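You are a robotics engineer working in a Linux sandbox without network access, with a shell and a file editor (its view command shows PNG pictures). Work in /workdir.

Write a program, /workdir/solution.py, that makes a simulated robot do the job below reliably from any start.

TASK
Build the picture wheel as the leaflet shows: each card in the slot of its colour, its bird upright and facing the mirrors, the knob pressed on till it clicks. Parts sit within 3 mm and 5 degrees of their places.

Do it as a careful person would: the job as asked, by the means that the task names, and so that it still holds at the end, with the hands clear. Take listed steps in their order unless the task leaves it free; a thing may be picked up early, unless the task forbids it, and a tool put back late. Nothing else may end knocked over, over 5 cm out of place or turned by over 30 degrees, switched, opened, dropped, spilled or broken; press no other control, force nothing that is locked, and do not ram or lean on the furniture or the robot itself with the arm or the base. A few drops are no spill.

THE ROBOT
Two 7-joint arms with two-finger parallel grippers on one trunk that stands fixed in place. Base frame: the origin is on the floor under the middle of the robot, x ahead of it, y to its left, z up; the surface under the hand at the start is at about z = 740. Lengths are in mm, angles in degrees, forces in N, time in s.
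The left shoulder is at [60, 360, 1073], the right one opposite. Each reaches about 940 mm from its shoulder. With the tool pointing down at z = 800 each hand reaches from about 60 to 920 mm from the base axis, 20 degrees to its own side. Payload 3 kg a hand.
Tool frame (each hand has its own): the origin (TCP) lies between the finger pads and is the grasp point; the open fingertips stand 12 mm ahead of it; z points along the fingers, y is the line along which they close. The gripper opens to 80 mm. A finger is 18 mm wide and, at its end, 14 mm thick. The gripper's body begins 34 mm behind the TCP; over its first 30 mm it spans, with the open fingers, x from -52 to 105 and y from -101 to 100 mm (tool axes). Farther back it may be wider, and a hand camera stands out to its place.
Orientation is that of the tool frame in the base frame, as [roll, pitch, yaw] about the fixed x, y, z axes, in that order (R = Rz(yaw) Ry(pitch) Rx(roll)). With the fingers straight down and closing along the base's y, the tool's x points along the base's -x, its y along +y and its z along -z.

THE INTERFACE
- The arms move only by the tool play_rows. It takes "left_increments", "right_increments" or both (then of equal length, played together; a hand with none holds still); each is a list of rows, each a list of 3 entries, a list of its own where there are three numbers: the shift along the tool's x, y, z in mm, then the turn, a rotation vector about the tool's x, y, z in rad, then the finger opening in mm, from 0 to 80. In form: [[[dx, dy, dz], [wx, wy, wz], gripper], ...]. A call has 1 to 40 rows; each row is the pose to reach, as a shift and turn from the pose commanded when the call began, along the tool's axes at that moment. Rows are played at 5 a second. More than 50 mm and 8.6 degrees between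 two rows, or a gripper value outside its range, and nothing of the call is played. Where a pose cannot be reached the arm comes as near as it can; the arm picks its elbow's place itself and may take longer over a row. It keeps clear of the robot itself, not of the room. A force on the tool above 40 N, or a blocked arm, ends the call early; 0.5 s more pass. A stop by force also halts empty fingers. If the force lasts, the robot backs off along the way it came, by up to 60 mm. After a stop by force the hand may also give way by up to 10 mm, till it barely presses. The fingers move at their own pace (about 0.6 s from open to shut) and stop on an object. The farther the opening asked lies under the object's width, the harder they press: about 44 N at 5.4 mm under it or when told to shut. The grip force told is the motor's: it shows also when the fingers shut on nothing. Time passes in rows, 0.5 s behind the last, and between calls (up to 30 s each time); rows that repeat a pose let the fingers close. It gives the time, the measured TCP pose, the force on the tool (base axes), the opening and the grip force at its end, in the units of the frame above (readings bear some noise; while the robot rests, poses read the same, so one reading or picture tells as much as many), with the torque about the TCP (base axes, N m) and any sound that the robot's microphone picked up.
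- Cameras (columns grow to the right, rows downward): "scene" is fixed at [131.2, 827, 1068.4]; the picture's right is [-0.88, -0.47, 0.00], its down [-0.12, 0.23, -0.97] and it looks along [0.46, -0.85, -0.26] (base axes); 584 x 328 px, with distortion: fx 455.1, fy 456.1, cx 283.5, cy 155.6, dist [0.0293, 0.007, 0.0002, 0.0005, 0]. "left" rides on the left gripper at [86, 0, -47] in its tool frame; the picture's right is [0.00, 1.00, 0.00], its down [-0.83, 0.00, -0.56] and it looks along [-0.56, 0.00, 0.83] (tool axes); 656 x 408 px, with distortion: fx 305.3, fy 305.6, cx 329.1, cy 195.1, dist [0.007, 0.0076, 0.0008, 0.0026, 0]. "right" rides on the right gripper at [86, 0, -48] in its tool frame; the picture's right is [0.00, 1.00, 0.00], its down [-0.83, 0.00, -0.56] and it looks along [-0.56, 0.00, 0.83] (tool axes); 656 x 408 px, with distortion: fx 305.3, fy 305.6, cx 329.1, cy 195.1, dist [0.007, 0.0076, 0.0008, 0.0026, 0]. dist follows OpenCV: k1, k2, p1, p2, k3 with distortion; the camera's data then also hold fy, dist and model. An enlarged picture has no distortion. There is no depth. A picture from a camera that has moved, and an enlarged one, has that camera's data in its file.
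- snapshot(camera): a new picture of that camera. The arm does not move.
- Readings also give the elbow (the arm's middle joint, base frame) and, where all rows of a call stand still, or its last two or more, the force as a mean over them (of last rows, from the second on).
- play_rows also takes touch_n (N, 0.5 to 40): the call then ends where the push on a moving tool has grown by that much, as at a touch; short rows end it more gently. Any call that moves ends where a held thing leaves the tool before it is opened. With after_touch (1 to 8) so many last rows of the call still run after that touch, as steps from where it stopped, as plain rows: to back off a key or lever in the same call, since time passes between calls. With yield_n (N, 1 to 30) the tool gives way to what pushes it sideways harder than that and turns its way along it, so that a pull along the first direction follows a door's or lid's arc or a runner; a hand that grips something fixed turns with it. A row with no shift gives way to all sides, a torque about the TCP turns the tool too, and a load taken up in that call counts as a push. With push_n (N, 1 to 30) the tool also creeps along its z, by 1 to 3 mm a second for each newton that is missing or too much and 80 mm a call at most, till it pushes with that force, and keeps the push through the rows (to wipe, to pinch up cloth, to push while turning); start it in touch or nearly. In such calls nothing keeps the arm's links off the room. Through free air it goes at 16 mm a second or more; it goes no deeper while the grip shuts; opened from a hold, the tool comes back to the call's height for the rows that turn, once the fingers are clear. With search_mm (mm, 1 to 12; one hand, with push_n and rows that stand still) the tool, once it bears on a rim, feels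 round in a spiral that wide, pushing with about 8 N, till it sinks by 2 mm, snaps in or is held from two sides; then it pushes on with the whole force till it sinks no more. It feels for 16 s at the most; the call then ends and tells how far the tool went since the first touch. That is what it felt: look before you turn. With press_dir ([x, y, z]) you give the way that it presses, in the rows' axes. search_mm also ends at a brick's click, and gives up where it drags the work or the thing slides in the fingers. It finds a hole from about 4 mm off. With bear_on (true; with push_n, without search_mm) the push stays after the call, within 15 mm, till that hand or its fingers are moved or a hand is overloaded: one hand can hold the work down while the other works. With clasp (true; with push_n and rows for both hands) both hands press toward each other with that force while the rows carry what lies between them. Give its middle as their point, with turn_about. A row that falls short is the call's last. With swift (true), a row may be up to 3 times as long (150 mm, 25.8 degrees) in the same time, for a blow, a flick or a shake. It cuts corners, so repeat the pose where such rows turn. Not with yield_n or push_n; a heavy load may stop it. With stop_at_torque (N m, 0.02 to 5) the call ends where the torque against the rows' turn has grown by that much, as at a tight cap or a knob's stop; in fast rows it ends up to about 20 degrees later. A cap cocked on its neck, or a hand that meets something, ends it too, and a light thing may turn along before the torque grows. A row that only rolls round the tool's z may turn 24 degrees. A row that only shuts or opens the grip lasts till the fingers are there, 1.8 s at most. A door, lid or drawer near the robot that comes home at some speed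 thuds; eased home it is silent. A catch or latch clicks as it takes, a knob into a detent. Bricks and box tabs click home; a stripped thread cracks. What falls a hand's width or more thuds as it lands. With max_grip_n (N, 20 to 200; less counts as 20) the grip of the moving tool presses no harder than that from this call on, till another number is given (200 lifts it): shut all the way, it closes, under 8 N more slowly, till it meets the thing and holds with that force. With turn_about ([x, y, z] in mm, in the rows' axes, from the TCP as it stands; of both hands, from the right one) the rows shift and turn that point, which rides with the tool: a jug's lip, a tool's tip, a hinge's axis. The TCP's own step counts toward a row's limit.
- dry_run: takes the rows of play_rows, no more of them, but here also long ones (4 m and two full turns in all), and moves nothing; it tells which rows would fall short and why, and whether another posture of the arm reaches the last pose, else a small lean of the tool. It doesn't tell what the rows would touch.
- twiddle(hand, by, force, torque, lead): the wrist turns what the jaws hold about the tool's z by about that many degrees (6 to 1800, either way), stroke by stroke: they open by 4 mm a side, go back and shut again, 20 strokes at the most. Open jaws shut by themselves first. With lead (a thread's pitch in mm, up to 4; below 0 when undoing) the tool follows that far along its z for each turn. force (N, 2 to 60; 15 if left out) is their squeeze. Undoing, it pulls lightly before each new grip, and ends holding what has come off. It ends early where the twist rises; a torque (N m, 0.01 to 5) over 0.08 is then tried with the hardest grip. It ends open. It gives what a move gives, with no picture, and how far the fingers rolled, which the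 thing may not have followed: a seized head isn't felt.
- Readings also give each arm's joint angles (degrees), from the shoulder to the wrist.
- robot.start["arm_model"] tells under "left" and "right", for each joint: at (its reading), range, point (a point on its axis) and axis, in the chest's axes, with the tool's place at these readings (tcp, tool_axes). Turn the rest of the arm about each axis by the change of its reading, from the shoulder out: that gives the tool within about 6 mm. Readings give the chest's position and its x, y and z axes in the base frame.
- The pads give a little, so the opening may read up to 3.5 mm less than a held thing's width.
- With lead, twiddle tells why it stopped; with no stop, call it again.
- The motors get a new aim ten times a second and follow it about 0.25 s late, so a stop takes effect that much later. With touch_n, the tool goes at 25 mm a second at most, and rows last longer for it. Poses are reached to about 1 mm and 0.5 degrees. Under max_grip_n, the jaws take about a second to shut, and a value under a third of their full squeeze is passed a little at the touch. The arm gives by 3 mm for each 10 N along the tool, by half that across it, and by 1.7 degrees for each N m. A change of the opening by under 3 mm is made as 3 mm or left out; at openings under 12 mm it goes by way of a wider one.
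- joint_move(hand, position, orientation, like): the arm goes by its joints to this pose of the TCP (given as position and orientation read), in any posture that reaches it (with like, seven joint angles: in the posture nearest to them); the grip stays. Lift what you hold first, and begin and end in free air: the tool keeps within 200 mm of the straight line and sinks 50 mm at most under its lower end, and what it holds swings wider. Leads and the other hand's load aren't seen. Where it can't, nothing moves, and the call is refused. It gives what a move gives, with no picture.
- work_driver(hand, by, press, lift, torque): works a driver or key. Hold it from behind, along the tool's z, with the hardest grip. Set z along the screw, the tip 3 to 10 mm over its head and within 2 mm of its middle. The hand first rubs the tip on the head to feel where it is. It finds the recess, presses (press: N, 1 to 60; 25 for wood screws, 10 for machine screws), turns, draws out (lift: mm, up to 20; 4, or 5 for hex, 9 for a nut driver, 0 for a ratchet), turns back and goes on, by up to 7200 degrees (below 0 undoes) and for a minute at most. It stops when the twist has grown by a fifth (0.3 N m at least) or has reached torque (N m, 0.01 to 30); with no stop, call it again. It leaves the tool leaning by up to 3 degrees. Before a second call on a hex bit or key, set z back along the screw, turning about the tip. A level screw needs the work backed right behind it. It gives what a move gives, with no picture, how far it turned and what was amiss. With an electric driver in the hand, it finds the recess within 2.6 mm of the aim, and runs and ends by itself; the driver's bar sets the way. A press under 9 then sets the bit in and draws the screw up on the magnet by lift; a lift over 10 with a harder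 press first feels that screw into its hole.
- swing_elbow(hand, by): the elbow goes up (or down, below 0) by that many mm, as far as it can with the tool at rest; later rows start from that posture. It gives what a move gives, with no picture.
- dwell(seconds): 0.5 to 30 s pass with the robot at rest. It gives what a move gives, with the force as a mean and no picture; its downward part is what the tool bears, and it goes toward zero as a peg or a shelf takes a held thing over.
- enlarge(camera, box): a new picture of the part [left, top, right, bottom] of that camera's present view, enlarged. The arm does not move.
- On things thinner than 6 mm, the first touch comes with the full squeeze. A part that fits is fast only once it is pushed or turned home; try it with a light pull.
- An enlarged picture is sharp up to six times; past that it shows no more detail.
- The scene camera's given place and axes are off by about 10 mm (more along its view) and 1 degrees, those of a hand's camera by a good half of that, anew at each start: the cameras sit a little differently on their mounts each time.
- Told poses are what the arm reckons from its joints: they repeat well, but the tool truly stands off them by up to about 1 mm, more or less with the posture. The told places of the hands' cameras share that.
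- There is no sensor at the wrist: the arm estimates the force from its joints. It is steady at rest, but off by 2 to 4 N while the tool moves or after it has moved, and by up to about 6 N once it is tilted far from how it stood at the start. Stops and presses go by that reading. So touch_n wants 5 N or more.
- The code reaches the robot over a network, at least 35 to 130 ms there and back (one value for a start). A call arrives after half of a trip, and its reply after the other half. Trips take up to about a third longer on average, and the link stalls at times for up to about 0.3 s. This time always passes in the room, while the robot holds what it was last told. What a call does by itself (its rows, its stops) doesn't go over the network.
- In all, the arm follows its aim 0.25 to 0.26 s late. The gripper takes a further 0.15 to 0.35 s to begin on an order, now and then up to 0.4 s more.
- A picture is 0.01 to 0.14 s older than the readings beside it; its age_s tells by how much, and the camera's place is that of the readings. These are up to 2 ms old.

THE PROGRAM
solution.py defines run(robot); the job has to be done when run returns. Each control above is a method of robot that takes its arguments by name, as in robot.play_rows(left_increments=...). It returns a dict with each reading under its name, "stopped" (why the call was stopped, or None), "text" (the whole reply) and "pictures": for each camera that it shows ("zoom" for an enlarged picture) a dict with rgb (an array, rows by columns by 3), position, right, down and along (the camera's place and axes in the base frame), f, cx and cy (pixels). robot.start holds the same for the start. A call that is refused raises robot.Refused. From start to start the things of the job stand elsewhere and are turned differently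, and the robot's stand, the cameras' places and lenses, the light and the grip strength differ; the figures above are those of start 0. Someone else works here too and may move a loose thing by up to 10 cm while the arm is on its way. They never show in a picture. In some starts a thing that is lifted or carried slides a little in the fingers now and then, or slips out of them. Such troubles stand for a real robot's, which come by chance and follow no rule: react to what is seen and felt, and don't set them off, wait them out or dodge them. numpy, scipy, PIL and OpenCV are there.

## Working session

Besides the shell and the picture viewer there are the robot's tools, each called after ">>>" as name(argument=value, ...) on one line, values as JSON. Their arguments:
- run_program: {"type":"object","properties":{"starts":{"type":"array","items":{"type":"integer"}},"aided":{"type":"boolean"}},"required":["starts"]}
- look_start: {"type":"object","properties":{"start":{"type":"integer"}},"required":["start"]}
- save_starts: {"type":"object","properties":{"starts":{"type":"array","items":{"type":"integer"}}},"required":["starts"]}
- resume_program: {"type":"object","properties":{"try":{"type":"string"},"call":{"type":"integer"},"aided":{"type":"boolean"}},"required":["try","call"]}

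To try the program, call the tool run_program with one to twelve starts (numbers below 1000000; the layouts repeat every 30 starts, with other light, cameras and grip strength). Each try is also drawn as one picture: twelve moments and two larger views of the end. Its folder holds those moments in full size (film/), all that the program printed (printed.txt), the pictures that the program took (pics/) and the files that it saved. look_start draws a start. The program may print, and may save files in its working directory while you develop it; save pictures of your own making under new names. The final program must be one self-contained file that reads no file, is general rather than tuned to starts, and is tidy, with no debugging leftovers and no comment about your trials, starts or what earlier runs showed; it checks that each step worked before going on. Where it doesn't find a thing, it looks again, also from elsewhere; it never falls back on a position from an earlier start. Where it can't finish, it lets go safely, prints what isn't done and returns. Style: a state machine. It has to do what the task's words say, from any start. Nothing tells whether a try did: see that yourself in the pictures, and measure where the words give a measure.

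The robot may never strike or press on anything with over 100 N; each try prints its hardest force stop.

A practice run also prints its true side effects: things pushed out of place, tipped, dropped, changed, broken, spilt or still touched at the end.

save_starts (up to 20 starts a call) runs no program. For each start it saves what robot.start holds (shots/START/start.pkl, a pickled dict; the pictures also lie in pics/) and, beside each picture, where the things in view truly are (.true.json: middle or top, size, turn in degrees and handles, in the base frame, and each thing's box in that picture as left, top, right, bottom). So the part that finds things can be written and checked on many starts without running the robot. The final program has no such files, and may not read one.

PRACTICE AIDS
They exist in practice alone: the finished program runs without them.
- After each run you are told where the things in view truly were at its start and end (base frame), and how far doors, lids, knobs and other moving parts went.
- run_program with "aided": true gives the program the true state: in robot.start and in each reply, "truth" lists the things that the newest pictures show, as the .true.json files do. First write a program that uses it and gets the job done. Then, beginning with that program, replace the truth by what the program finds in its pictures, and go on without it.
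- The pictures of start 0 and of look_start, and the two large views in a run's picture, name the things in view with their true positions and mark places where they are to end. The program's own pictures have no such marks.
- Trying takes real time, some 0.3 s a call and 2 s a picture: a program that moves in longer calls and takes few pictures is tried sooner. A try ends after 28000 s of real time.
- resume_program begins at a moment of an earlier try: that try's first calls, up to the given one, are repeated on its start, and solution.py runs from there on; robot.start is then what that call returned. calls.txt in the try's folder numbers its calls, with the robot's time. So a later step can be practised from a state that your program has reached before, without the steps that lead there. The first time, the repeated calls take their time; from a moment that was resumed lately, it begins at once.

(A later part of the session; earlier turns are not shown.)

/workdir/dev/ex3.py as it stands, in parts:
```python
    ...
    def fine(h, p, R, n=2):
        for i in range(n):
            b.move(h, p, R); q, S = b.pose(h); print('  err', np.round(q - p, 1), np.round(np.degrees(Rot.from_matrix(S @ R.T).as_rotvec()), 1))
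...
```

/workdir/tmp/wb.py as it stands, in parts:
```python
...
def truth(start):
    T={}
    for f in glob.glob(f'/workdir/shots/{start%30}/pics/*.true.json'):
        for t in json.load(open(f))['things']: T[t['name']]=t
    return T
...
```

View /workdir/tmp/a.png

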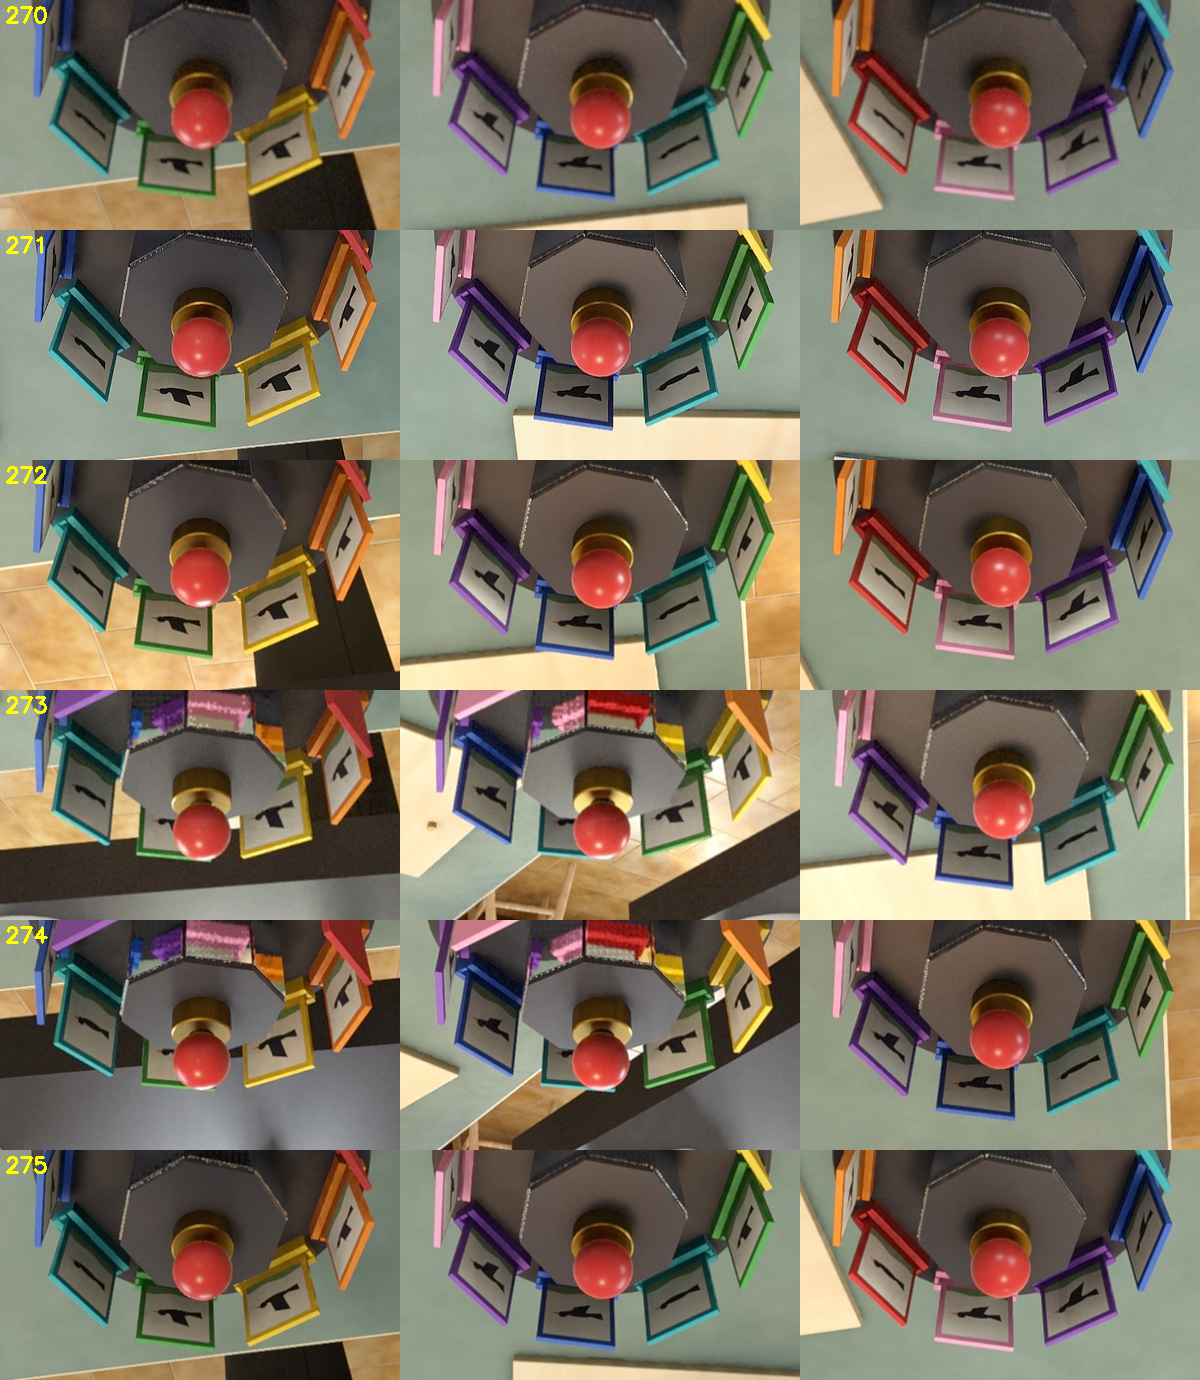

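View /workdir/tmp/b.png

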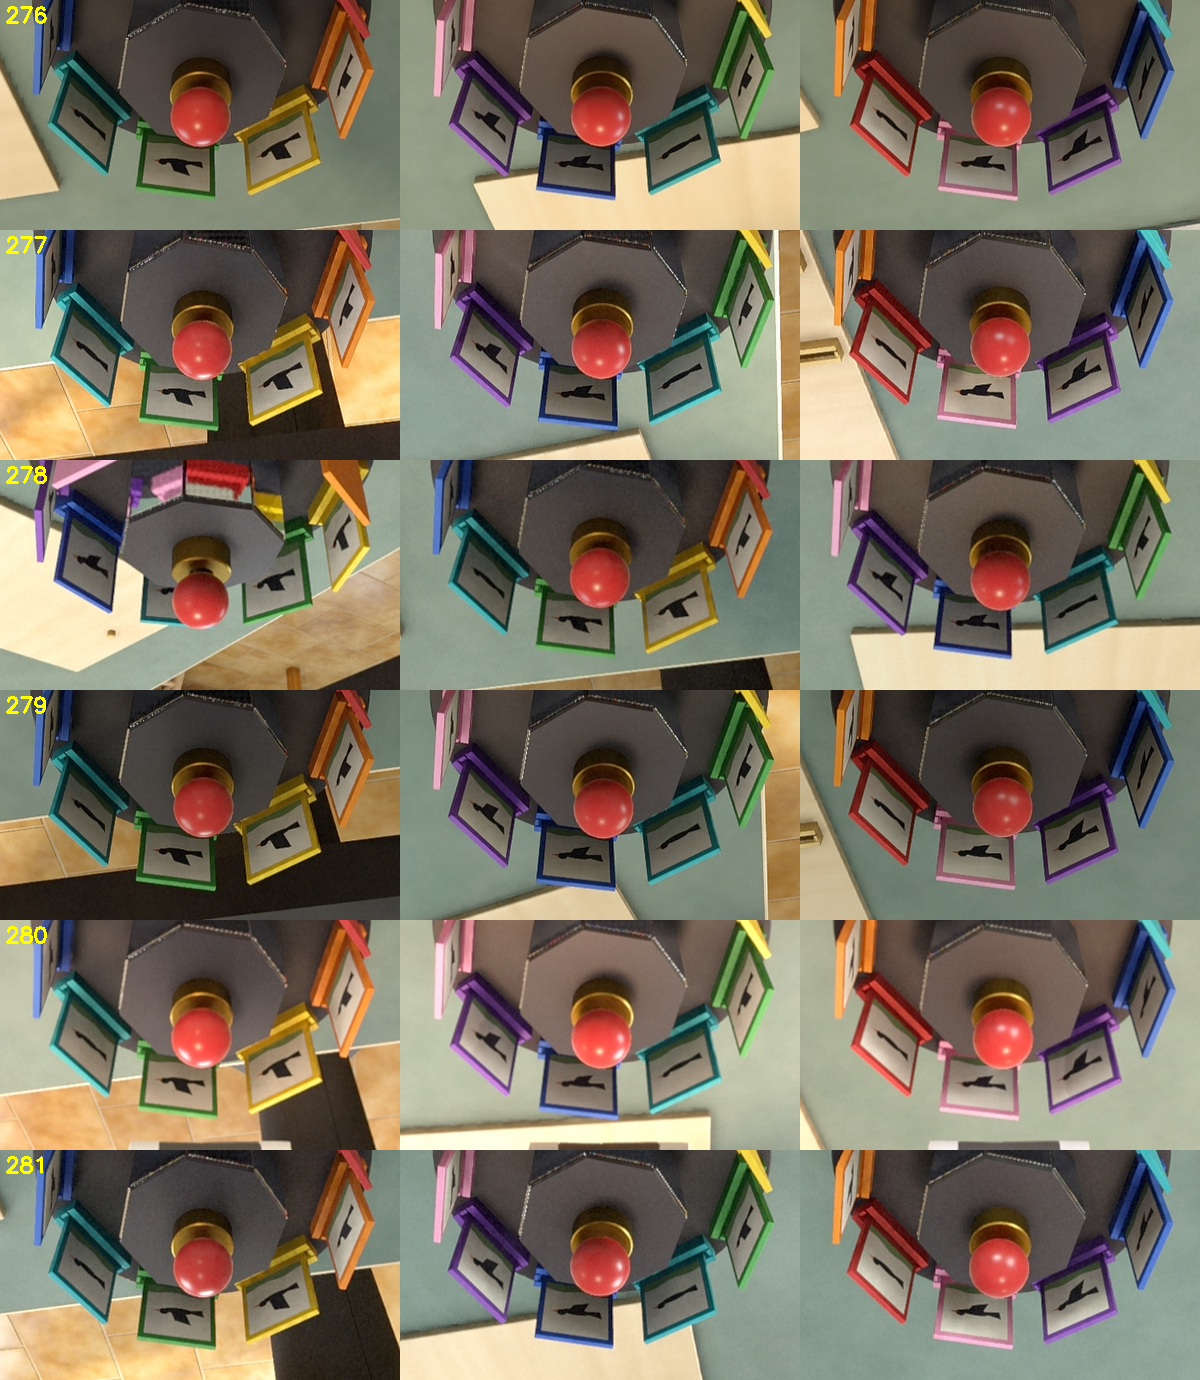

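View /workdir/tmp/c.png

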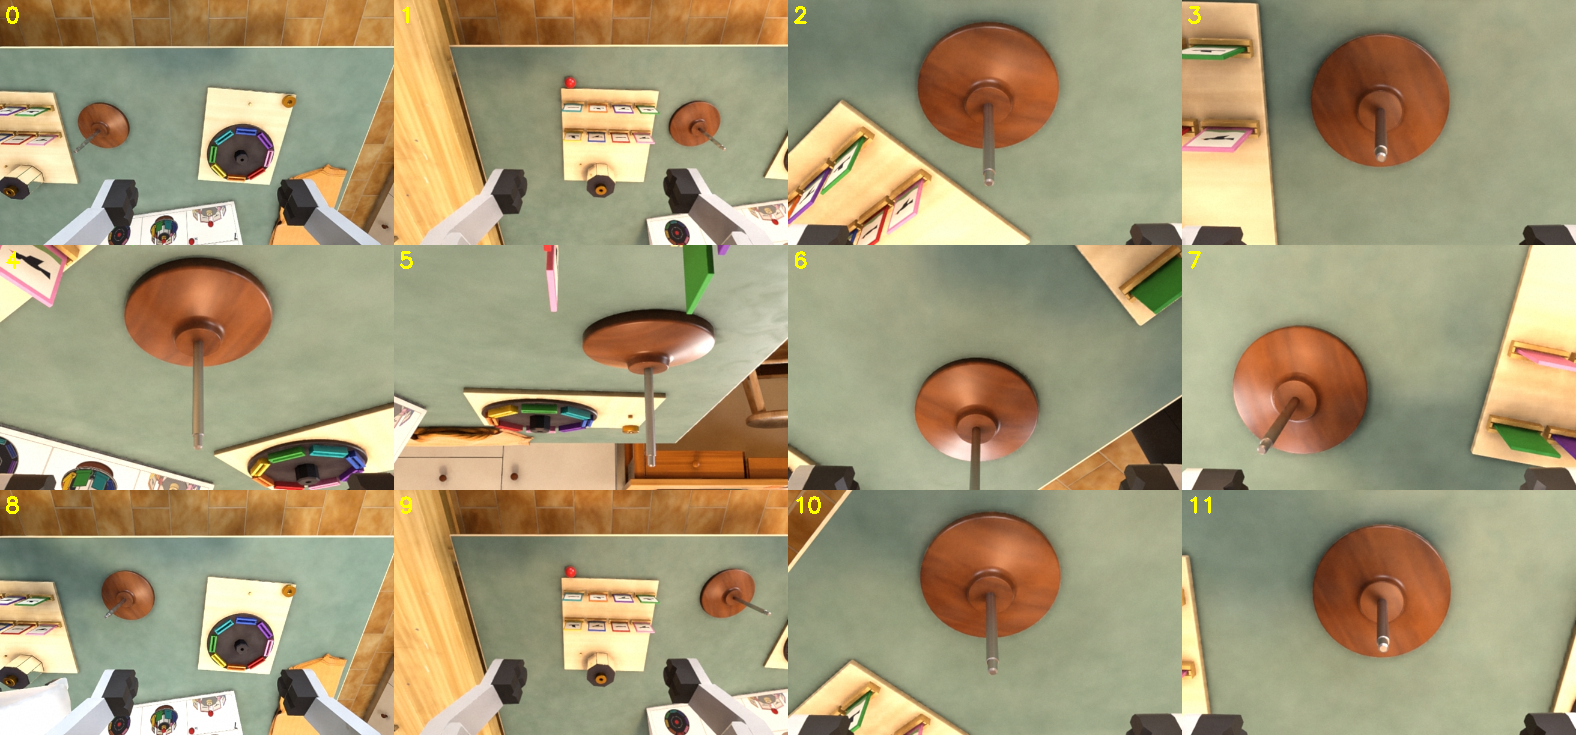

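```bash
cd /workdir
cmp solution.py tmp/final_063.py
```

```text
(no output)
```

>>> run_program(starts=[282,283,284,285,286,287,288,289,291,292,293,294])

```text
start 282: the program ran to its end; ended at 701 s after 430 calls; force stops 0; side effects: none; picture: runs/065_start282/film.png
truly, at the start (base frame, mm): walnut wheel foot middle [600.0, 43.0, 799.0], turned 116.0 degrees; brass bearing middle [553.0, 306.0, 753.0], turned -86.0 degrees; slotted platter middle [687.0, 314.0, 762.0], turned -42.0 degrees; mirror drum middle [775.0, -154.0, 779.0], turned -110.0 degrees; red bird card middle [645.0, -177.0, 774.0], turned -85.0 degrees; orange bird card middle [580.0, -237.0, 774.0], turned -85.0 degrees; yellow bird card middle [655.0, -284.0, 774.0], turned -85.0 degrees; green bird card middle [570.0, -129.0, 774.0], turned -85.0 degrees; teal bird card middle [585.0, -291.0, 774.0], turned -85.0 degrees; blue bird card middle [650.0, -231.0, 774.0], turned -85.0 degrees; purple bird card middle [575.0, -183.0, 774.0], turned -85.0 degrees; pink bird card middle [640.0, -123.0, 774.0], turned -85.0 degrees; ball knob middle [539.0, -149.0, 759.0], turned -140.0 degrees; bird card board middle [672.0, -201.0, 748.0], turned -85.0 degrees; platter board middle [652.0, 312.0, 750.0], turned -87.0 degrees
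truly, at the end (base frame, mm): walnut wheel foot middle [600.0, 43.0, 799.0], turned 116.0 degrees; brass bearing middle [600.0, 43.0, 775.0], turned -81.0 degrees; slotted platter middle [600.0, 44.0, 794.0], turned -155.0 degrees; mirror drum middle [600.0, 43.0, 817.0], turned 23.0 degrees; red bird card middle [629.0, -20.0, 812.0], turned -155.0 degrees; orange bird card middle [576.0, -22.0, 812.0], turned 160.0 degrees; yellow bird card middle [536.0, 14.0, 812.0], turned 115.0 degrees; green bird card middle [534.0, 67.0, 812.0], turned 70.0 degrees; teal bird card middle [570.0, 107.0, 812.0], turned 25.0 degrees; blue bird card middle [624.0, 109.0, 812.0], turned -20.0 degrees; purple bird card middle [664.0, 73.0, 812.0], turned -66.0 degrees; pink bird card middle [666.0, 20.0, 812.0], turned -110.0 degrees; ball knob middle [600.0, 43.0, 861.0], turned 178.0 degrees; platter board middle [652.0, 312.0, 750.0], turned -87.0 degrees
The picture wheel is built.

start 283: the program ran to its end; ended at 671 s after 408 calls; force stops 0; side effects: none; picture: runs/065_start283/film.png
truly, at the start (base frame, mm): walnut wheel foot middle [514.0, -46.0, 799.0], turned -90.0 degrees; brass bearing middle [529.0, 385.0, 753.0], turned -38.0 degrees; slotted platter middle [681.0, 290.0, 762.0], turned -52.0 degrees; mirror drum middle [651.0, -169.0, 779.0], turned 100.0 degrees; red bird card middle [596.0, -219.0, 774.0], turned -92.0 degrees; orange bird card middle [524.0, -271.0, 774.0], turned -92.0 degrees; yellow bird card middle [592.0, -327.0, 774.0], turned -92.0 degrees; green bird card middle [528.0, -163.0, 774.0], turned -92.0 degrees; teal bird card middle [523.0, -325.0, 774.0], turned -92.0 degrees; blue bird card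 middle [594.0, -273.0, 774.0], turned -92.0 degrees; purple bird card middle [526.0, -217.0, 774.0], turned -92.0 degrees; pink bird card middle [597.0, -165.0, 774.0], turned -92.0 degrees; ball knob middle [774.0, -253.0, 751.0], turned -87.0 degrees; bird card board middle [620.0, -247.0, 748.0], turned -92.0 degrees
truly, at the end (base frame, mm): walnut wheel foot middle [514.0, -45.0, 799.0], turned -90.0 degrees; brass bearing middle [515.0, -45.0, 775.0], turned 54.0 degrees; slotted platter middle [515.0, -45.0, 794.0], turned -154.0 degrees; mirror drum middle [514.0, -45.0, 817.0], turned -67.0 degrees; red bird card middle [546.0, -108.0, 812.0], turned -154.0 degrees; orange bird card middle [492.0, -112.0, 812.0], turned 161.0 degrees; yellow bird card middle [452.0, -76.0, 812.0], turned 116.0 degrees; green bird card middle [448.0, -23.0, 812.0], turned 71.0 degrees; teal bird card middle [484.0, 18.0, 812.0], turned 26.0 degrees; blue bird card middle [538.0, 21.0, 812.0], turned -19.0 degrees; purple bird card middle [578.0, -15.0, 812.0], turned -64.0 degrees; pink bird card middle [581.0, -68.0, 812.0], turned -110.0 degrees; ball knob middle [514.0, -45.0, 861.0], turned -120.0 degrees; platter board middle [647.0, 294.0, 750.0], turned -97.0 degrees; bird card board middle [620.0, -247.0, 748.0], turned -92.0 degrees
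The picture wheel is built.

start 284: the program ran to its end; ended at 625 s after 405 calls; force stops 0; side effects: none; picture: runs/065_start284/film.png
truly, at the start (base frame, mm): walnut wheel foot middle [566.0, 17.0, 799.0], turned 173.0 degrees; brass bearing middle [586.0, 431.0, 753.0], turned -78.0 degrees; slotted platter middle [733.0, 346.0, 762.0], turned -49.0 degrees; mirror drum middle [797.0, -109.0, 778.0], turned 110.0 degrees; red bird card middle [689.0, -194.0, 774.0], turned -93.0 degrees; orange bird card middle [616.0, -244.0, 774.0], turned -93.0 degrees; yellow bird card middle [683.0, -302.0, 774.0], turned -93.0 degrees; green bird card middle [622.0, -136.0, 774.0], turned -93.0 degrees; teal bird card middle [613.0, -298.0, 774.0], turned -93.0 degrees; blue bird card middle [686.0, -248.0, 774.0], turned -93.0 degrees; purple bird card middle [619.0, -190.0, 774.0], turned -93.0 degrees; pink bird card middle [692.0, -140.0, 774.0], turned -93.0 degrees; ball knob middle [544.0, -285.0, 751.0], turned 148.0 degrees; bird card board middle [712.0, -222.0, 748.0], turned -93.0 degrees
truly, at the end (base frame, mm): walnut wheel foot middle [566.0, 17.0, 799.0], turned 173.0 degrees; brass bearing middle [566.0, 17.0, 775.0], turned -38.0 degrees; slotted platter middle [566.0, 17.0, 794.0], turned -157.0 degrees; mirror drum middle [565.0, 17.0, 817.0], turned -113.0 degrees; red bird card middle [593.0, -47.0, 812.0], turned -158.0 degrees; orange bird card middle [540.0, -48.0, 812.0], turned 158.0 degrees; yellow bird card middle [501.0, -10.0, 812.0], turned 112.0 degrees; green bird card middle [501.0, 44.0, 812.0], turned 68.0 degrees; teal bird card middle [539.0, 82.0, 812.0], turned 23.0 degrees; blue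 bird card middle [593.0, 82.0, 812.0], turned -22.0 degrees; purple bird card middle [630.0, 44.0, 812.0], turned -67.0 degrees; pink bird card middle [631.0, -9.0, 812.0], turned -113.0 degrees; ball knob middle [566.0, 17.0, 861.0], turned 139.0 degrees; platter board middle [698.0, 349.0, 750.0], turned -94.0 degrees
The picture wheel is built.

start 285: the program ran to its end; ended at 651 s after 406 calls; force stops 0; side effects: none; picture: runs/065_start285/film.png
truly, at the start (base frame, mm): walnut wheel foot middle [574.0, 90.0, 799.0], turned 35.0 degrees; brass bearing middle [495.0, 332.0, 753.0], turned -82.0 degrees; slotted platter middle [628.0, 350.0, 762.0], turned -37.0 degrees; mirror drum middle [593.0, -189.0, 779.0], turned 28.0 degrees; red bird card middle [524.0, -199.0, 774.0], turned -90.0 degrees; orange bird card middle [454.0, -254.0, 774.0], turned -90.0 degrees; yellow bird card middle [525.0, -307.0, 774.0], turned -90.0 degrees; green bird card middle [454.0, -146.0, 774.0], turned -90.0 degrees; teal bird card middle [455.0, -308.0, 774.0], turned -90.0 degrees; blue bird card middle [524.0, -253.0, 774.0], turned -90.0 degrees; purple bird card middle [454.0, -200.0, 774.0], turned -90.0 degrees; pink bird card middle [524.0, -145.0, 774.0], turned -90.0 degrees; ball knob middle [713.0, -263.0, 751.0], turned -5.0 degrees; bird card board middle [549.0, -226.0, 748.0], turned -90.0 degrees; platter board middle [594.0, 346.0, 750.0], turned -82.0 degrees
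truly, at the end (base frame, mm): walnut wheel foot middle [574.0, 91.0, 799.0], turned 33.0 degrees; brass bearing middle [574.0, 92.0, 775.0], turned -39.0 degrees; slotted platter middle [574.0, 91.0, 794.0], turned -155.0 degrees; mirror drum middle [574.0, 91.0, 817.0], turned -158.0 degrees; red bird card middle [603.0, 28.0, 812.0], turned -155.0 degrees; orange bird card middle [550.0, 26.0, 812.0], turned 160.0 degrees; yellow bird card middle [511.0, 62.0, 812.0], turned 114.0 degrees; green bird card middle [509.0, 116.0, 812.0], turned 70.0 degrees; teal bird card middle [545.0, 155.0, 812.0], turned 25.0 degrees; blue bird card middle [599.0, 157.0, 812.0], turned -20.0 degrees; purple bird card middle [638.0, 120.0, 812.0], turned -66.0 degrees; pink bird card middle [640.0, 67.0, 812.0], turned -110.0 degrees; ball knob middle [574.0, 91.0, 861.0], turned -72.0 degrees; platter board middle [594.0, 346.0, 750.0], turned -82.0 degrees; bird card board middle [549.0, -226.0, 748.0], turned -90.0 degrees
The picture wheel is built.

start 286: the program ran to its end; ended at 657 s after 419 calls; force stops 0; side effects: none; picture: runs/065_start286/film.png
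truly, at the start (base frame, mm): walnut wheel foot middle [485.0, 64.0, 799.0], turned 156.0 degrees; brass bearing middle [453.0, 341.0, 753.0], turned 114.0 degrees; slotted platter middle [608.0, 352.0, 762.0], turned -36.0 degrees; mirror drum middle [673.0, -153.0, 779.0], turned -42.0 degrees; red bird card middle [577.0, -195.0, 774.0], turned -100.0 degrees; orange bird card middle [499.0, -236.0, 774.0], turned -100.0 degrees; yellow bird card middle [558.0, -302.0, 774.0], turned -100.0 degrees; green bird card middle [518.0, -130.0, 774.0], turned -100.0 degrees; teal bird card middle [489.0, -290.0, 774.0], turned -100.0 degrees; blue bird card middle [568.0, -249.0, 774.0], turned -100.0 degrees; purple bird card middle [508.0, -183.0, 774.0], turned -100.0 degrees; pink bird card middle [586.0, -142.0, 774.0], turned -100.0 degrees; ball knob middle [455.0, -293.0, 759.0], turned -14.0 degrees; bird card board middle [597.0, -226.0, 748.0], turned -100.0 degrees
truly, at the end (base frame, mm): walnut wheel foot middle [484.0, 64.0, 799.0], turned 157.0 degrees; brass bearing middle [484.0, 64.0, 775.0], turned -154.0 degrees; slotted platter middle [484.0, 63.0, 794.0], turned -157.0 degrees; mirror drum middle [484.0, 63.0, 817.0], turned 157.0 degrees; red bird card middle [512.0, -1.0, 812.0], turned -157.0 degrees; orange bird card middle [458.0, -1.0, 812.0], turned 158.0 degrees; yellow bird card middle [420.0, 36.0, 812.0], turned 113.0 degrees; green bird card middle [420.0, 90.0, 812.0], turned 68.0 degrees; teal bird card middle [457.0, 128.0, 812.0], turned 23.0 degrees; blue bird card middle [511.0, 128.0, 812.0], turned -22.0 degrees; purple bird card middle [549.0, 90.0, 812.0], turned -67.0 degrees; pink bird card middle [549.0, 37.0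, 812.0], turned -112.0 degrees; ball knob middle [484.0, 64.0, 861.0], turned 42.0 degrees; platter board middle [573.0, 347.0, 750.0], turned -81.0 degrees; bird card board middle [597.0, -226.0, 748.0], turned -100.0 degrees
The picture wheel is built.

start 287: the program ran to its end; ended at 699 s after 432 calls; force stops 0; side effects: none; picture: runs/065_start287/film.png
truly, at the start (base frame, mm): walnut wheel foot middle [514.0, -75.0, 799.0], turned -170.0 degrees; brass bearing middle [412.0, 233.0, 753.0], turned -72.0 degrees; slotted platter middle [575.0, 242.0, 762.0], turned -47.0 degrees; mirror drum middle [650.0, -353.0, 779.0], turned 90.0 degrees; red bird card middle [517.0, -295.0, 774.0], turned -95.0 degrees; orange bird card middle [442.0, -343.0, 774.0], turned -95.0 degrees; yellow bird card middle [507.0, -402.0, 774.0], turned -95.0 degrees; green bird card middle [452.0, -235.0, 774.0], turned -95.0 degrees; teal bird card middle [438.0, -396.0, 774.0], turned -95.0 degrees; blue bird card middle [512.0, -349.0, 774.0], turned -95.0 degrees; purple bird card middle [447.0, -289.0, 774.0], turned -95.0 degrees; pink bird card middle [521.0, -241.0, 774.0], turned -95.0 degrees; ball knob middle [573.0, -375.0, 759.0], turned 78.0 degrees; bird card board middle [539.0, -324.0, 748.0], turned -95.0 degrees; picture wheel leaflet middle [854.0, -65.0, 873.0], turned -91.0 degrees; platter board middle [540.0, 243.0, 750.0], turned -92.0 degrees
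truly, at the end (base frame, mm): walnut wheel foot middle [514.0, -75.0, 799.0], turned -170.0 degrees; slotted platter middle [514.0, -75.0, 794.0], turned -156.0 degrees; mirror drum middle [514.0, -75.0, 817.0], turned -68.0 degrees; red bird card middle [542.0, -139.0, 812.0], turned -156.0 degrees; orange bird card middle [489.0, -140.0, 812.0], turned 158.0 degrees; yellow bird card middle [450.0, -104.0, 812.0], turned 113.0 degrees; green bird card middle [449.0, -50.0, 812.0], turned 69.0 degrees; teal bird card middle [486.0, -11.0, 812.0], turned 24.0 degrees; blue bird card middle [539.0, -10.0, 812.0], turned -21.0 degrees; purple bird card middle [578.0, -47.0, 812.0], turned -66.0 degrees; pink bird card middle [579.0, -101.0, 812.0], turned -111.0 degrees; ball knob middle [514.0, -75.0, 861.0], turned 48.0 degrees; bird card board middle [539.0, -324.0, 748.0], turned -95.0 degrees; platter board middle [540.0, 243.0, 750.0], turned -92.0 degrees
The picture wheel is built.

start 288: the program ran to its end; ended at 641 s after 412 calls; force stops 0; side effects: none; picture: runs/065_start288/film.png
truly, at the start (base frame, mm): walnut wheel foot middle [653.0, 21.0, 799.0], turned -47.0 degrees; brass bearing middle [521.0, 270.0, 752.0], turned -50.0 degrees; slotted platter middle [690.0, 261.0, 762.0], turned -44.0 degrees; mirror drum middle [731.0, -207.0, 779.0], turned -152.0 degrees; red bird card middle [578.0, -240.0, 774.0], turned -88.0 degrees; orange bird card middle [510.0, -296.0, 774.0], turned -88.0 degrees; yellow bird card middle [581.0, -348.0, 774.0], turned -88.0 degrees; green bird card middle [507.0, -188.0, 774.0], turned -88.0 degrees; teal bird card middle [511.0, -350.0, 774.0], turned -88.0 degrees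; blue bird card middle [580.0, -294.0, 774.0], turned -88.0 degrees; purple bird card middle [508.0, -242.0, 774.0], turned -88.0 degrees; pink bird card middle [577.0, -186.0, 774.0], turned -88.0 degrees; ball knob middle [701.0, -317.0, 759.0], turned 159.0 degrees; bird card board middle [604.0, -266.0, 748.0], turned -88.0 degrees; platter board middle [655.0, 260.0, 750.0], turned -89.0 degrees
truly, at the end (base frame, mm): walnut wheel foot middle [653.0, 21.0, 799.0], turned -47.0 degrees; brass bearing middle [653.0, 20.0, 775.0], turned -36.0 degrees; slotted platter middle [653.0, 20.0, 794.0], turned -152.0 degrees; mirror drum middle [653.0, 20.0, 817.0], turned 27.0 degrees; red bird card middle [686.0, -41.0, 812.0], turned -151.0 degrees; orange bird card middle [633.0, -47.0, 812.0], turned 163.0 degrees; yellow bird card middle [592.0, -13.0, 812.0], turned 118.0 degrees; green bird card middle [586.0, 40.0, 812.0], turned 73.0 degrees; teal bird card middle [619.0, 82.0, 812.0], turned 28.0 degrees; blue bird card middle [673.0, 87.0, 812.0], turned -17.0 degrees; purple bird card middle [715.0, 53.0, 812.0], turned -62.0 degrees; pink bird card middle [720.0, 0.0, 812.0], turned -107.0 degrees; ball knob middle [653.0, 21.0, 861.0], turned 94.0 degrees; bird card board middle [604.0, -266.0, 748.0], turned -88.0 degrees; platter board middle [655.0, 260.0, 750.0], turned -89.0 degrees
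The picture wheel is built.

start 289: the program ran to its end; ended at 756 s after 455 calls; force stops 0; side effects: none; picture: runs/065_start289/film.png
truly, at the start (base frame, mm): walnut wheel foot middle [617.0, -73.0, 799.0], turned 37.0 degrees; brass bearing middle [592.0, 303.0, 753.0], turned -31.0 degrees; slotted platter middle [727.0, 216.0, 762.0], turned -61.0 degrees; mirror drum middle [809.0, -240.0, 779.0], turned 70.0 degrees; red bird card middle [655.0, -283.0, 774.0], turned -90.0 degrees; orange bird card middle [585.0, -337.0, 774.0], turned -90.0 degrees; yellow bird card middle [655.0, -391.0, 774.0], turned -90.0 degrees; green bird card middle [585.0, -229.0, 774.0], turned -90.0 degrees; teal bird card middle [585.0, -391.0, 774.0], turned -90.0 degrees; blue bird card middle [655.0, -337.0, 774.0], turned -90.0 degrees; purple bird card middle [585.0, -283.0, 774.0], turned -90.0 degrees; pink bird card middle [655.0, -229.0, 774.0], turned -90.0 degrees; ball knob middle [799.0, -430.0, 752.0], turned -112.0 degrees; platter board middle [694.0, 226.0, 750.0], turned -106.0 degrees; bird card board middle [680.0, -310.0, 748.0], turned -90.0 degrees; picture wheel leaflet middle [1037.0, 10.0, 873.0], turned -101.0 degrees
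truly, at the end (base frame, mm): walnut wheel foot middle [617.0, -74.0, 799.0], turned 37.0 degrees; brass bearing middle [617.0, -74.0, 775.0], turned 75.0 degrees; slotted platter middle [617.0, -73.0, 794.0], turned -155.0 degrees; mirror drum middle [616.0, -73.0, 817.0], turned -112.0 degrees; red bird card middle [646.0, -137.0, 812.0], turned -155.0 degrees; orange bird card middle [592.0, -139.0, 812.0], turned 160.0 degrees; yellow bird card middle [553.0, -103.0, 812.0], turned 115.0 degrees; green bird card middle [551.0, -50.0, 812.0], turned 70.0 degrees; teal bird card middle [587.0, -10.0, 812.0], turned 25.0 degrees; blue bird card middle [641.0, -7.0, 812.0], turned -20.0 degrees; purple bird card middle [680.0, -44.0, 812.0], turned -65.0 degrees; pink bird card middle [682.0, -98.0, 812.0], turned -111.0 degrees; ball knob middle [617.0, -74.0, 861.0], turned 42.0 degrees; bird card board middle [679.0, -310.0, 748.0], turned -90.0 degrees
bearing: the bearing slipped out of the fingers
knob: the knob slipped out of the fingers
The picture wheel is built.

start 291: the program ran to its end; ended at 651 s after 408 calls; force stops 0; side effects: none; picture: runs/065_start291/film.png
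truly, at the start (base frame, mm): walnut wheel foot middle [459.0, 71.0, 799.0], turned 84.0 degrees; brass bearing middle [412.0, 390.0, 753.0], turned 73.0 degrees; slotted platter middle [583.0, 336.0, 762.0], turned -33.0 degrees; mirror drum middle [579.0, -115.0, 779.0], turned 166.0 degrees; red bird card middle [497.0, -191.0, 774.0], turned -91.0 degrees; orange bird card middle [426.0, -244.0, 774.0], turned -91.0 degrees; yellow bird card middle [494.0, -299.0, 774.0], turned -91.0 degrees; green bird card middle [428.0, -136.0, 774.0], turned -91.0 degrees; teal bird card middle [424.0, -298.0, 774.0], turned -91.0 degrees; blue bird card middle [496.0, -245.0, 774.0], turned -91.0 degrees; purple bird card middle [427.0, -190.0, 774.0], turned -91.0 degrees; pink bird card middle [498.0, -137.0, 774.0], turned -91.0 degrees; ball knob middle [674.0, -145.0, 751.0], turned -129.0 degrees; bird card board middle [521.0, -219.0, 748.0], turned -91.0 degrees; platter board middle [549.0, 329.0, 750.0], turned -78.0 degrees; picture wheel leaflet middle [889.0, 26.0, 873.0], turned -73.0 degrees
truly, at the end (base frame, mm): walnut wheel foot middle [459.0, 72.0, 799.0], turned 84.0 degrees; slotted platter middle [459.0, 72.0, 794.0], turned -155.0 degrees; mirror drum middle [459.0, 72.0, 817.0], turned -22.0 degrees; red bird card middle [489.0, 8.0, 812.0], turned -155.0 degrees; orange bird card middle [435.0, 6.0, 812.0], turned 160.0 degrees; yellow bird card middle [396.0, 42.0, 812.0], turned 115.0 degrees; green bird card middle [393.0, 96.0, 812.0], turned 70.0 degrees; teal bird card middle [430.0, 135.0, 812.0], turned 25.0 degrees; blue bird card middle [484.0, 138.0, 812.0], turned -20.0 degrees; purple bird card middle [523.0, 101.0, 812.0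], turned -65.0 degrees; pink bird card middle [525.0, 47.0, 812.0], turned -110.0 degrees; ball knob middle [459.0, 72.0, 861.0], turned -163.0 degrees; platter board middle [549.0, 329.0, 750.0], turned -78.0 degrees; bird card board middle [520.0, -219.0, 748.0], turned -92.0 degrees
The picture wheel is built.

start 292: the program ran to its end; ended at 696 s after 431 calls; force stops 0; side effects: none; picture: runs/065_start292/film.png
truly, at the start (base frame, mm): walnut wheel foot middle [579.0, -29.0, 799.0], turned -31.0 degrees; brass bearing middle [523.0, 278.0, 753.0], turned -95.0 degrees; slotted platter middle [673.0, 217.0, 762.0], turned -54.0 degrees; mirror drum middle [738.0, -145.0, 771.0], turned 96.0 degrees; red bird card middle [616.0, -291.0, 774.0], turned -95.0 degrees; orange bird card middle [542.0, -340.0, 774.0], turned -95.0 degrees; yellow bird card middle [608.0, -399.0, 774.0], turned -95.0 degrees; green bird card middle [551.0, -232.0, 774.0], turned -95.0 degrees; teal bird card middle [538.0, -393.0, 774.0], turned -95.0 degrees; blue bird card middle [612.0, -345.0, 774.0], turned -95.0 degrees; purple bird card middle [547.0, -286.0, 774.0], turned -95.0 degrees; pink bird card middle [621.0, -238.0, 774.0], turned -95.0 degrees; ball knob middle [572.0, -368.0, 759.0], turned 100.0 degrees; bird card board middle [639.0, -320.0, 748.0], turned -95.0 degrees; platter board middle [638.0, 222.0, 750.0], turned -99.0 degrees
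truly, at the end (base frame, mm): walnut wheel foot middle [579.0, -30.0, 799.0], turned -31.0 degrees; brass bearing middle [579.0, -30.0, 775.0], turned 4.0 degrees; slotted platter middle [579.0, -30.0, 794.0], turned -156.0 degrees; mirror drum middle [579.0, -30.0, 817.0], turned -68.0 degrees; red bird card middle [608.0, -94.0, 812.0], turned -156.0 degrees; orange bird card middle [554.0, -95.0, 812.0], turned 159.0 degrees; yellow bird card middle [515.0, -59.0, 812.0], turned 114.0 degrees; green bird card middle [514.0, -5.0, 812.0], turned 69.0 degrees; teal bird card middle [551.0, 34.0, 812.0], turned 23.0 degrees; blue bird card middle [605.0, 35.0, 812.0], turned -21.0 degrees; purple bird card middle [643.0, -2.0, 812.0], turned -66.0 degrees; pink bird card middle [644.0, -56.0, 812.0], turned -111.0 degrees; ball knob middle [579.0, -30.0, 861.0], turned 78.0 degrees; bird card board middle [639.0, -320.0, 748.0], turned -95.0 degrees; platter board middle [638.0, 222.0, 750.0], turned -99.0 degrees
bearing: it does not sit right
drum: the drum is not where it was
The picture wheel is built.

start 293: the program ran to its end; ended at 732 s after 469 calls; force stops 0; side effects: none; picture: runs/065_start293/film.png
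truly, at the start (base frame, mm): walnut wheel foot middle [379.0, 49.0, 799.0], turned -115.0 degrees; brass bearing middle [376.0, 344.0, 753.0], turned -86.0 degrees; slotted platter middle [511.0, 353.0, 762.0], turned -41.0 degrees; mirror drum middle [526.0, -92.0, 777.0], turned 157.0 degrees; red bird card middle [463.0, -187.0, 774.0], turned -92.0 degrees; orange bird card middle [391.0, -238.0, 774.0], turned -92.0 degrees; yellow bird card middle [459.0, -295.0, 774.0], turned -92.0 degrees; green bird card middle [395.0, -131.0, 774.0], turned -92.0 degrees; teal bird card middle [389.0, -292.0, 774.0], turned -92.0 degrees; blue bird card middle [461.0, -241.0, 774.0], turned -92.0 degrees; purple bird card middle [393.0, -185.0, 774.0], turned -92.0 degrees; pink bird card middle [465.0, -133.0, 774.0], turned -92.0 degrees; ball knob middle [546.0, -265.0, 759.0], turned -17.0 degrees; bird card board middle [487.0, -215.0, 748.0], turned -92.0 degrees; picture wheel leaflet middle [816.0, 168.0, 873.0], turned -98.0 degrees; platter board middle [476.0, 350.0, 750.0], turned -86.0 degrees
truly, at the end (base frame, mm): walnut wheel foot middle [379.0, 49.0, 799.0], turned -115.0 degrees; slotted platter middle [379.0, 49.0, 794.0], turned -154.0 degrees; mirror drum middle [379.0, 49.0, 817.0], turned -66.0 degrees; red bird card middle [409.0, -14.0, 812.0], turned -154.0 degrees; orange bird card middle [356.0, -16.0, 812.0], turned 161.0 degrees; yellow bird card middle [316.0, 19.0, 812.0], turned 116.0 degrees; green bird card middle [313.0, 72.0, 812.0], turned 71.0 degrees; teal bird card middle [349.0, 113.0, 812.0], turned 26.0 degrees; blue bird card middle [403.0, 116.0, 812.0], turned -19.0 degrees; purple bird card middle [442.0, 80.0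, 812.0], turned -64.0 degrees; pink bird card middle [445.0, 26.0, 812.0], turned -109.0 degrees; ball knob middle [379.0, 49.0, 861.0], turned -112.0 degrees; platter board middle [476.0, 350.0, 750.0], turned -86.0 degrees; bird card board middle [485.0, -215.0, 748.0], turned -93.0 degrees
red: the red slipped out of the fingers
The picture wheel is built.

start 294: the program ran to its end; ended at 646 s after 410 calls; force stops 1, the hardest at 45 N; side effects: none; picture: runs/065_start294/film.png
truly, at the start (base frame, mm): walnut wheel foot middle [507.0, -45.0, 799.0], turned 88.0 degrees; brass bearing middle [447.0, 294.0, 753.0], turned -96.0 degrees; slotted platter middle [581.0, 280.0, 762.0], turned -51.0 degrees; mirror drum middle [642.0, -184.0, 779.0], turned -15.0 degrees; red bird card middle [495.0, -239.0, 774.0], turned -88.0 degrees; orange bird card middle [427.0, -296.0, 774.0], turned -88.0 degrees; yellow bird card middle [499.0, -347.0, 774.0], turned -88.0 degrees; green bird card middle [423.0, -188.0, 774.0], turned -88.0 degrees; teal bird card middle [429.0, -350.0, 774.0], turned -88.0 degrees; blue bird card middle [497.0, -293.0, 774.0], turned -88.0 degrees; purple bird card middle [425.0, -242.0, 774.0], turned -88.0 degrees; pink bird card middle [493.0, -185.0, 774.0], turned -88.0 degrees; ball knob middle [552.0, -352.0, 759.0], turned -3.0 degrees; bird card board middle [521.0, -265.0, 748.0], turned -88.0 degrees; picture wheel leaflet middle [862.0, 28.0, 873.0], turned -85.0 degrees; platter board middle [547.0, 284.0, 750.0], turned -96.0 degrees
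truly, at the end (base frame, mm): walnut wheel foot middle [505.0, -45.0, 799.0], turned 88.0 degrees; brass bearing middle [505.0, -45.0, 775.0], turned -59.0 degrees; slotted platter middle [505.0, -45.0, 794.0], turned -156.0 degrees; mirror drum middle [505.0, -45.0, 817.0], turned 113.0 degrees; red bird card middle [534.0, -109.0, 812.0], turned -156.0 degrees; orange bird card middle [480.0, -111.0, 812.0], turned 159.0 degrees; yellow bird card middle [442.0, -74.0, 812.0], turned 114.0 degrees; green bird card middle [440.0, -20.0, 812.0], turned 69.0 degrees; teal bird card middle [477.0, 19.0, 812.0], turned 24.0 degrees; blue bird card middle [531.0, 20.0, 812.0], turned -21.0 degrees; purple bird card middle [569.0, -17.0, 812.0], turned -66.0 degrees; pink bird card middle [571.0, -70.0, 812.0], turned -111.0 degrees; ball knob middle [505.0, -45.0, 861.0], turned -54.0 degrees; platter board middle [547.0, 284.0, 750.0], turned -96.0 degrees; bird card board middle [521.0, -265.0, 748.0], turned -88.0 degrees
The picture wheel is built.
```

```bash
cd /workdir
cmp solution.py tmp/final_063.py; ls runs/065_start294; grep -n -i -E "stop|force" runs/065_start294/calls.txt runs/065_start294/printed.txt | head; sed -n 40,85p runs/065_start294/calls.txt | tr '\n' ';'
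python - <<'EOF'
import glob,os,cv2,numpy as np
def pics(run): return sorted(glob.glob(f'runs/{run}/pics/*_zoom.png'),key=lambda f:int(os.path.basename(f).split('_')[0]))
rows=[]
for n in (282,283,284,285,286,287,288,289,291,292,293,294):
    ims=[cv2.resize(cv2.resize(cv2.imread(f),(656,408))[170:380,138:518],(266,147),interpolation=cv2.INTER_AREA) for f in pics(f'065_start{n}')[-4:-1]]
    ims=[np.clip(255*(im/255.)**0.7,0,255).astype(np.uint8) for im in ims]
    cv2.putText(ims[0],str(n),(5,18),0,.6,(0,255,255),2); rows.append(np.hstack(ims))
cv2.imwrite('tmp/a.png',np.hstack([np.vstack(rows[:6]),np.vstack(rows[6:])]))
EOF
```

```text
calls.txt
film
film.png
pics
printed.txt
solution.py
40 72.6 s enlarge;41 73.4 s play_rows;42 75.7 s play_rows;43 77.5 s play_rows;44 78.8 s play_rows;45 82.2 s play_rows;46 82.2 s enlarge;47 86.8 s play_rows;48 86.9 s enlarge;49 87.8 s play_rows;50 91.3 s play_rows;51 92.7 s play_rows;52 93.8 s play_rows;53 95.2 s play_rows;54 95.2 s enlarge;55 95.3 s enlarge;56 98.3 s play_rows;57 98.4 s enlarge;58 101.4 s play_rows;59 101.4 s enlarge;60 106.1 s play_rows;61 106.1 s enlarge;62 106.9 s play_rows;63 109.3 s play_rows;64 110.6 s play_rows;65 112.0 s play_rows;66 115.4 s play_rows;67 115.5 s enlarge;68 115.5 s enlarge;69 117.6 s play_rows;70 119.6 s joint_move;71 123.0 s play_rows;72 123.0 s enlarge;73 125.2 s play_rows;74 125.9 s play_rows;75 126.7 s play_rows;76 128.6 s play_rows;77 129.8 s play_rows;78 131.1 s play_rows;79 132.4 s play_rows;80 144.3 s play_rows;81 145.4 s play_rows;82 146.5 s play_rows;83 148.3 s play_rows;84 148.4 s enlarge;85 150.9 s play_rows;
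```

View /workdir/tmp/a.png

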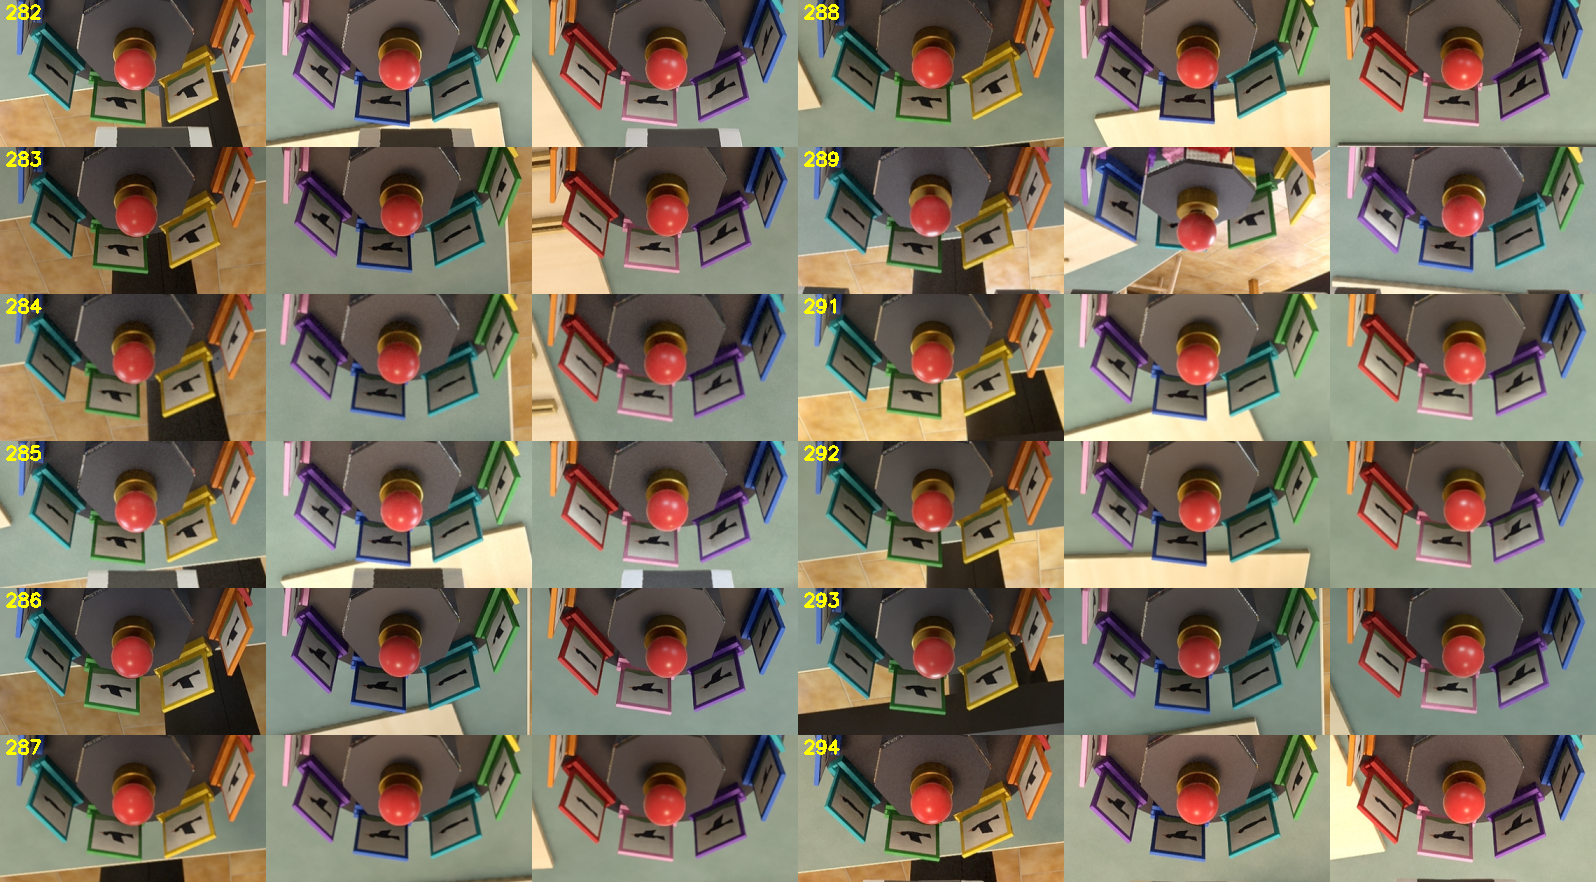

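```bash
cd /workdir && cat > solution.py <<'EOF'
def run(robot):
    s = robot.start
    print("stopped:", s.get("stopped"))
    print("\n".join(l[:400] for l in s["text"].split("\n") if l.strip() and not l.startswith(("right_", "chest"))))
EOF
```

```text
(no output)
```

>>> resume_program(try="065_start294", call=80)

```text
start 294: the program ran to its end; ended at 144 s after 0 calls; force stops 1, the hardest at 45 N; side effects: prax platter is still touched; prax foot is still touched; picture: runs/066_start294/film.png
truly, at the start (base frame, mm): walnut wheel foot middle [507.0, -45.0, 799.0], turned 88.0 degrees; brass bearing middle [447.0, 294.0, 753.0], turned -96.0 degrees; slotted platter middle [581.0, 280.0, 762.0], turned -51.0 degrees; mirror drum middle [642.0, -184.0, 779.0], turned -15.0 degrees; red bird card middle [495.0, -239.0, 774.0], turned -88.0 degrees; orange bird card middle [427.0, -296.0, 774.0], turned -88.0 degrees; yellow bird card middle [499.0, -347.0, 774.0], turned -88.0 degrees; green bird card middle [423.0, -188.0, 774.0], turned -88.0 degrees; teal bird card middle [429.0, -350.0, 774.0], turned -88.0 degrees; blue bird card middle [497.0, -293.0, 774.0], turned -88.0 degrees; purple bird card middle [425.0, -242.0, 774.0], turned -88.0 degrees; pink bird card middle [493.0, -185.0, 774.0], turned -88.0 degrees; ball knob middle [552.0, -352.0, 759.0], turned -3.0 degrees; bird card board middle [521.0, -265.0, 748.0], turned -88.0 degrees; picture wheel leaflet middle [862.0, 28.0, 873.0], turned -85.0 degrees; platter board middle [547.0, 284.0, 750.0], turned -96.0 degrees
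truly, at the end (base frame, mm): walnut wheel foot middle [505.0, -46.0, 799.0], turned 88.0 degrees; brass bearing middle [505.0, -46.0, 775.0], turned -58.0 degrees; slotted platter middle [505.0, -46.0, 814.0], turned -22.0 degrees; mirror drum middle [642.0, -184.0, 779.0], turned -15.0 degrees; red bird card middle [495.0, -239.0, 774.0], turned -88.0 degrees; orange bird card middle [427.0, -296.0, 774.0], turned -88.0 degrees; yellow bird card middle [499.0, -347.0, 774.0], turned -88.0 degrees; green bird card middle [423.0, -188.0, 774.0], turned -88.0 degrees; teal bird card middle [429.0, -350.0, 774.0], turned -88.0 degrees; blue bird card middle [497.0, -293.0, 774.0], turned -88.0 degrees; purple bird card middle [425.0, -242.0, 774.0], turned -88.0 degrees; pink bird card middle [493.0, -185.0, 774.0], turned -88.0 degrees; ball knob middle [552.0, -352.0, 759.0], turned -3.0 degrees; bird card board middle [521.0, -265.0, 748.0], turned -88.0 degrees; picture wheel leaflet middle [862.0, 28.0, 873.0], turned -85.0 degrees; platter board middle [547.0, 284.0, 750.0], turned -96.0 degrees
stopped: stopped in row 2 (left hand): the force on the tool passed its limit at 45 N (the readings are from after the stop); the commanded pose is now the measured one
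clock: 144.3
left_position: [506.2, -46.0, 824.4]
left_orientation: [-179.9, -0.6, 157.9]
left_wrist_force: [-2.9, 0.0, 1.7]
left_mean force: [0.03, 1.15, 4.12]
left_wrist_torque: [0.07, -0.39, -0.05]
left_grip_width: 29.8
left_gripper_force: 36.1
left_joint angles: [50.0, 31.0, -7.7, 114.8, 7.4, 35.1, 15.1]
left_elbow: [218.0, 188.9, 1301.9]
left joints allow a turn about the tool's z of: [260.0, -130.0]
the left tool went since the first touch: [-0.4, -0.8, 0.0]
stops so far: 1, the hardest at 45 N
stopped in row 2 (left hand): the force on the tool passed its limit at 45 N (the readings are from after the stop); the commanded pose is now the measured one
```

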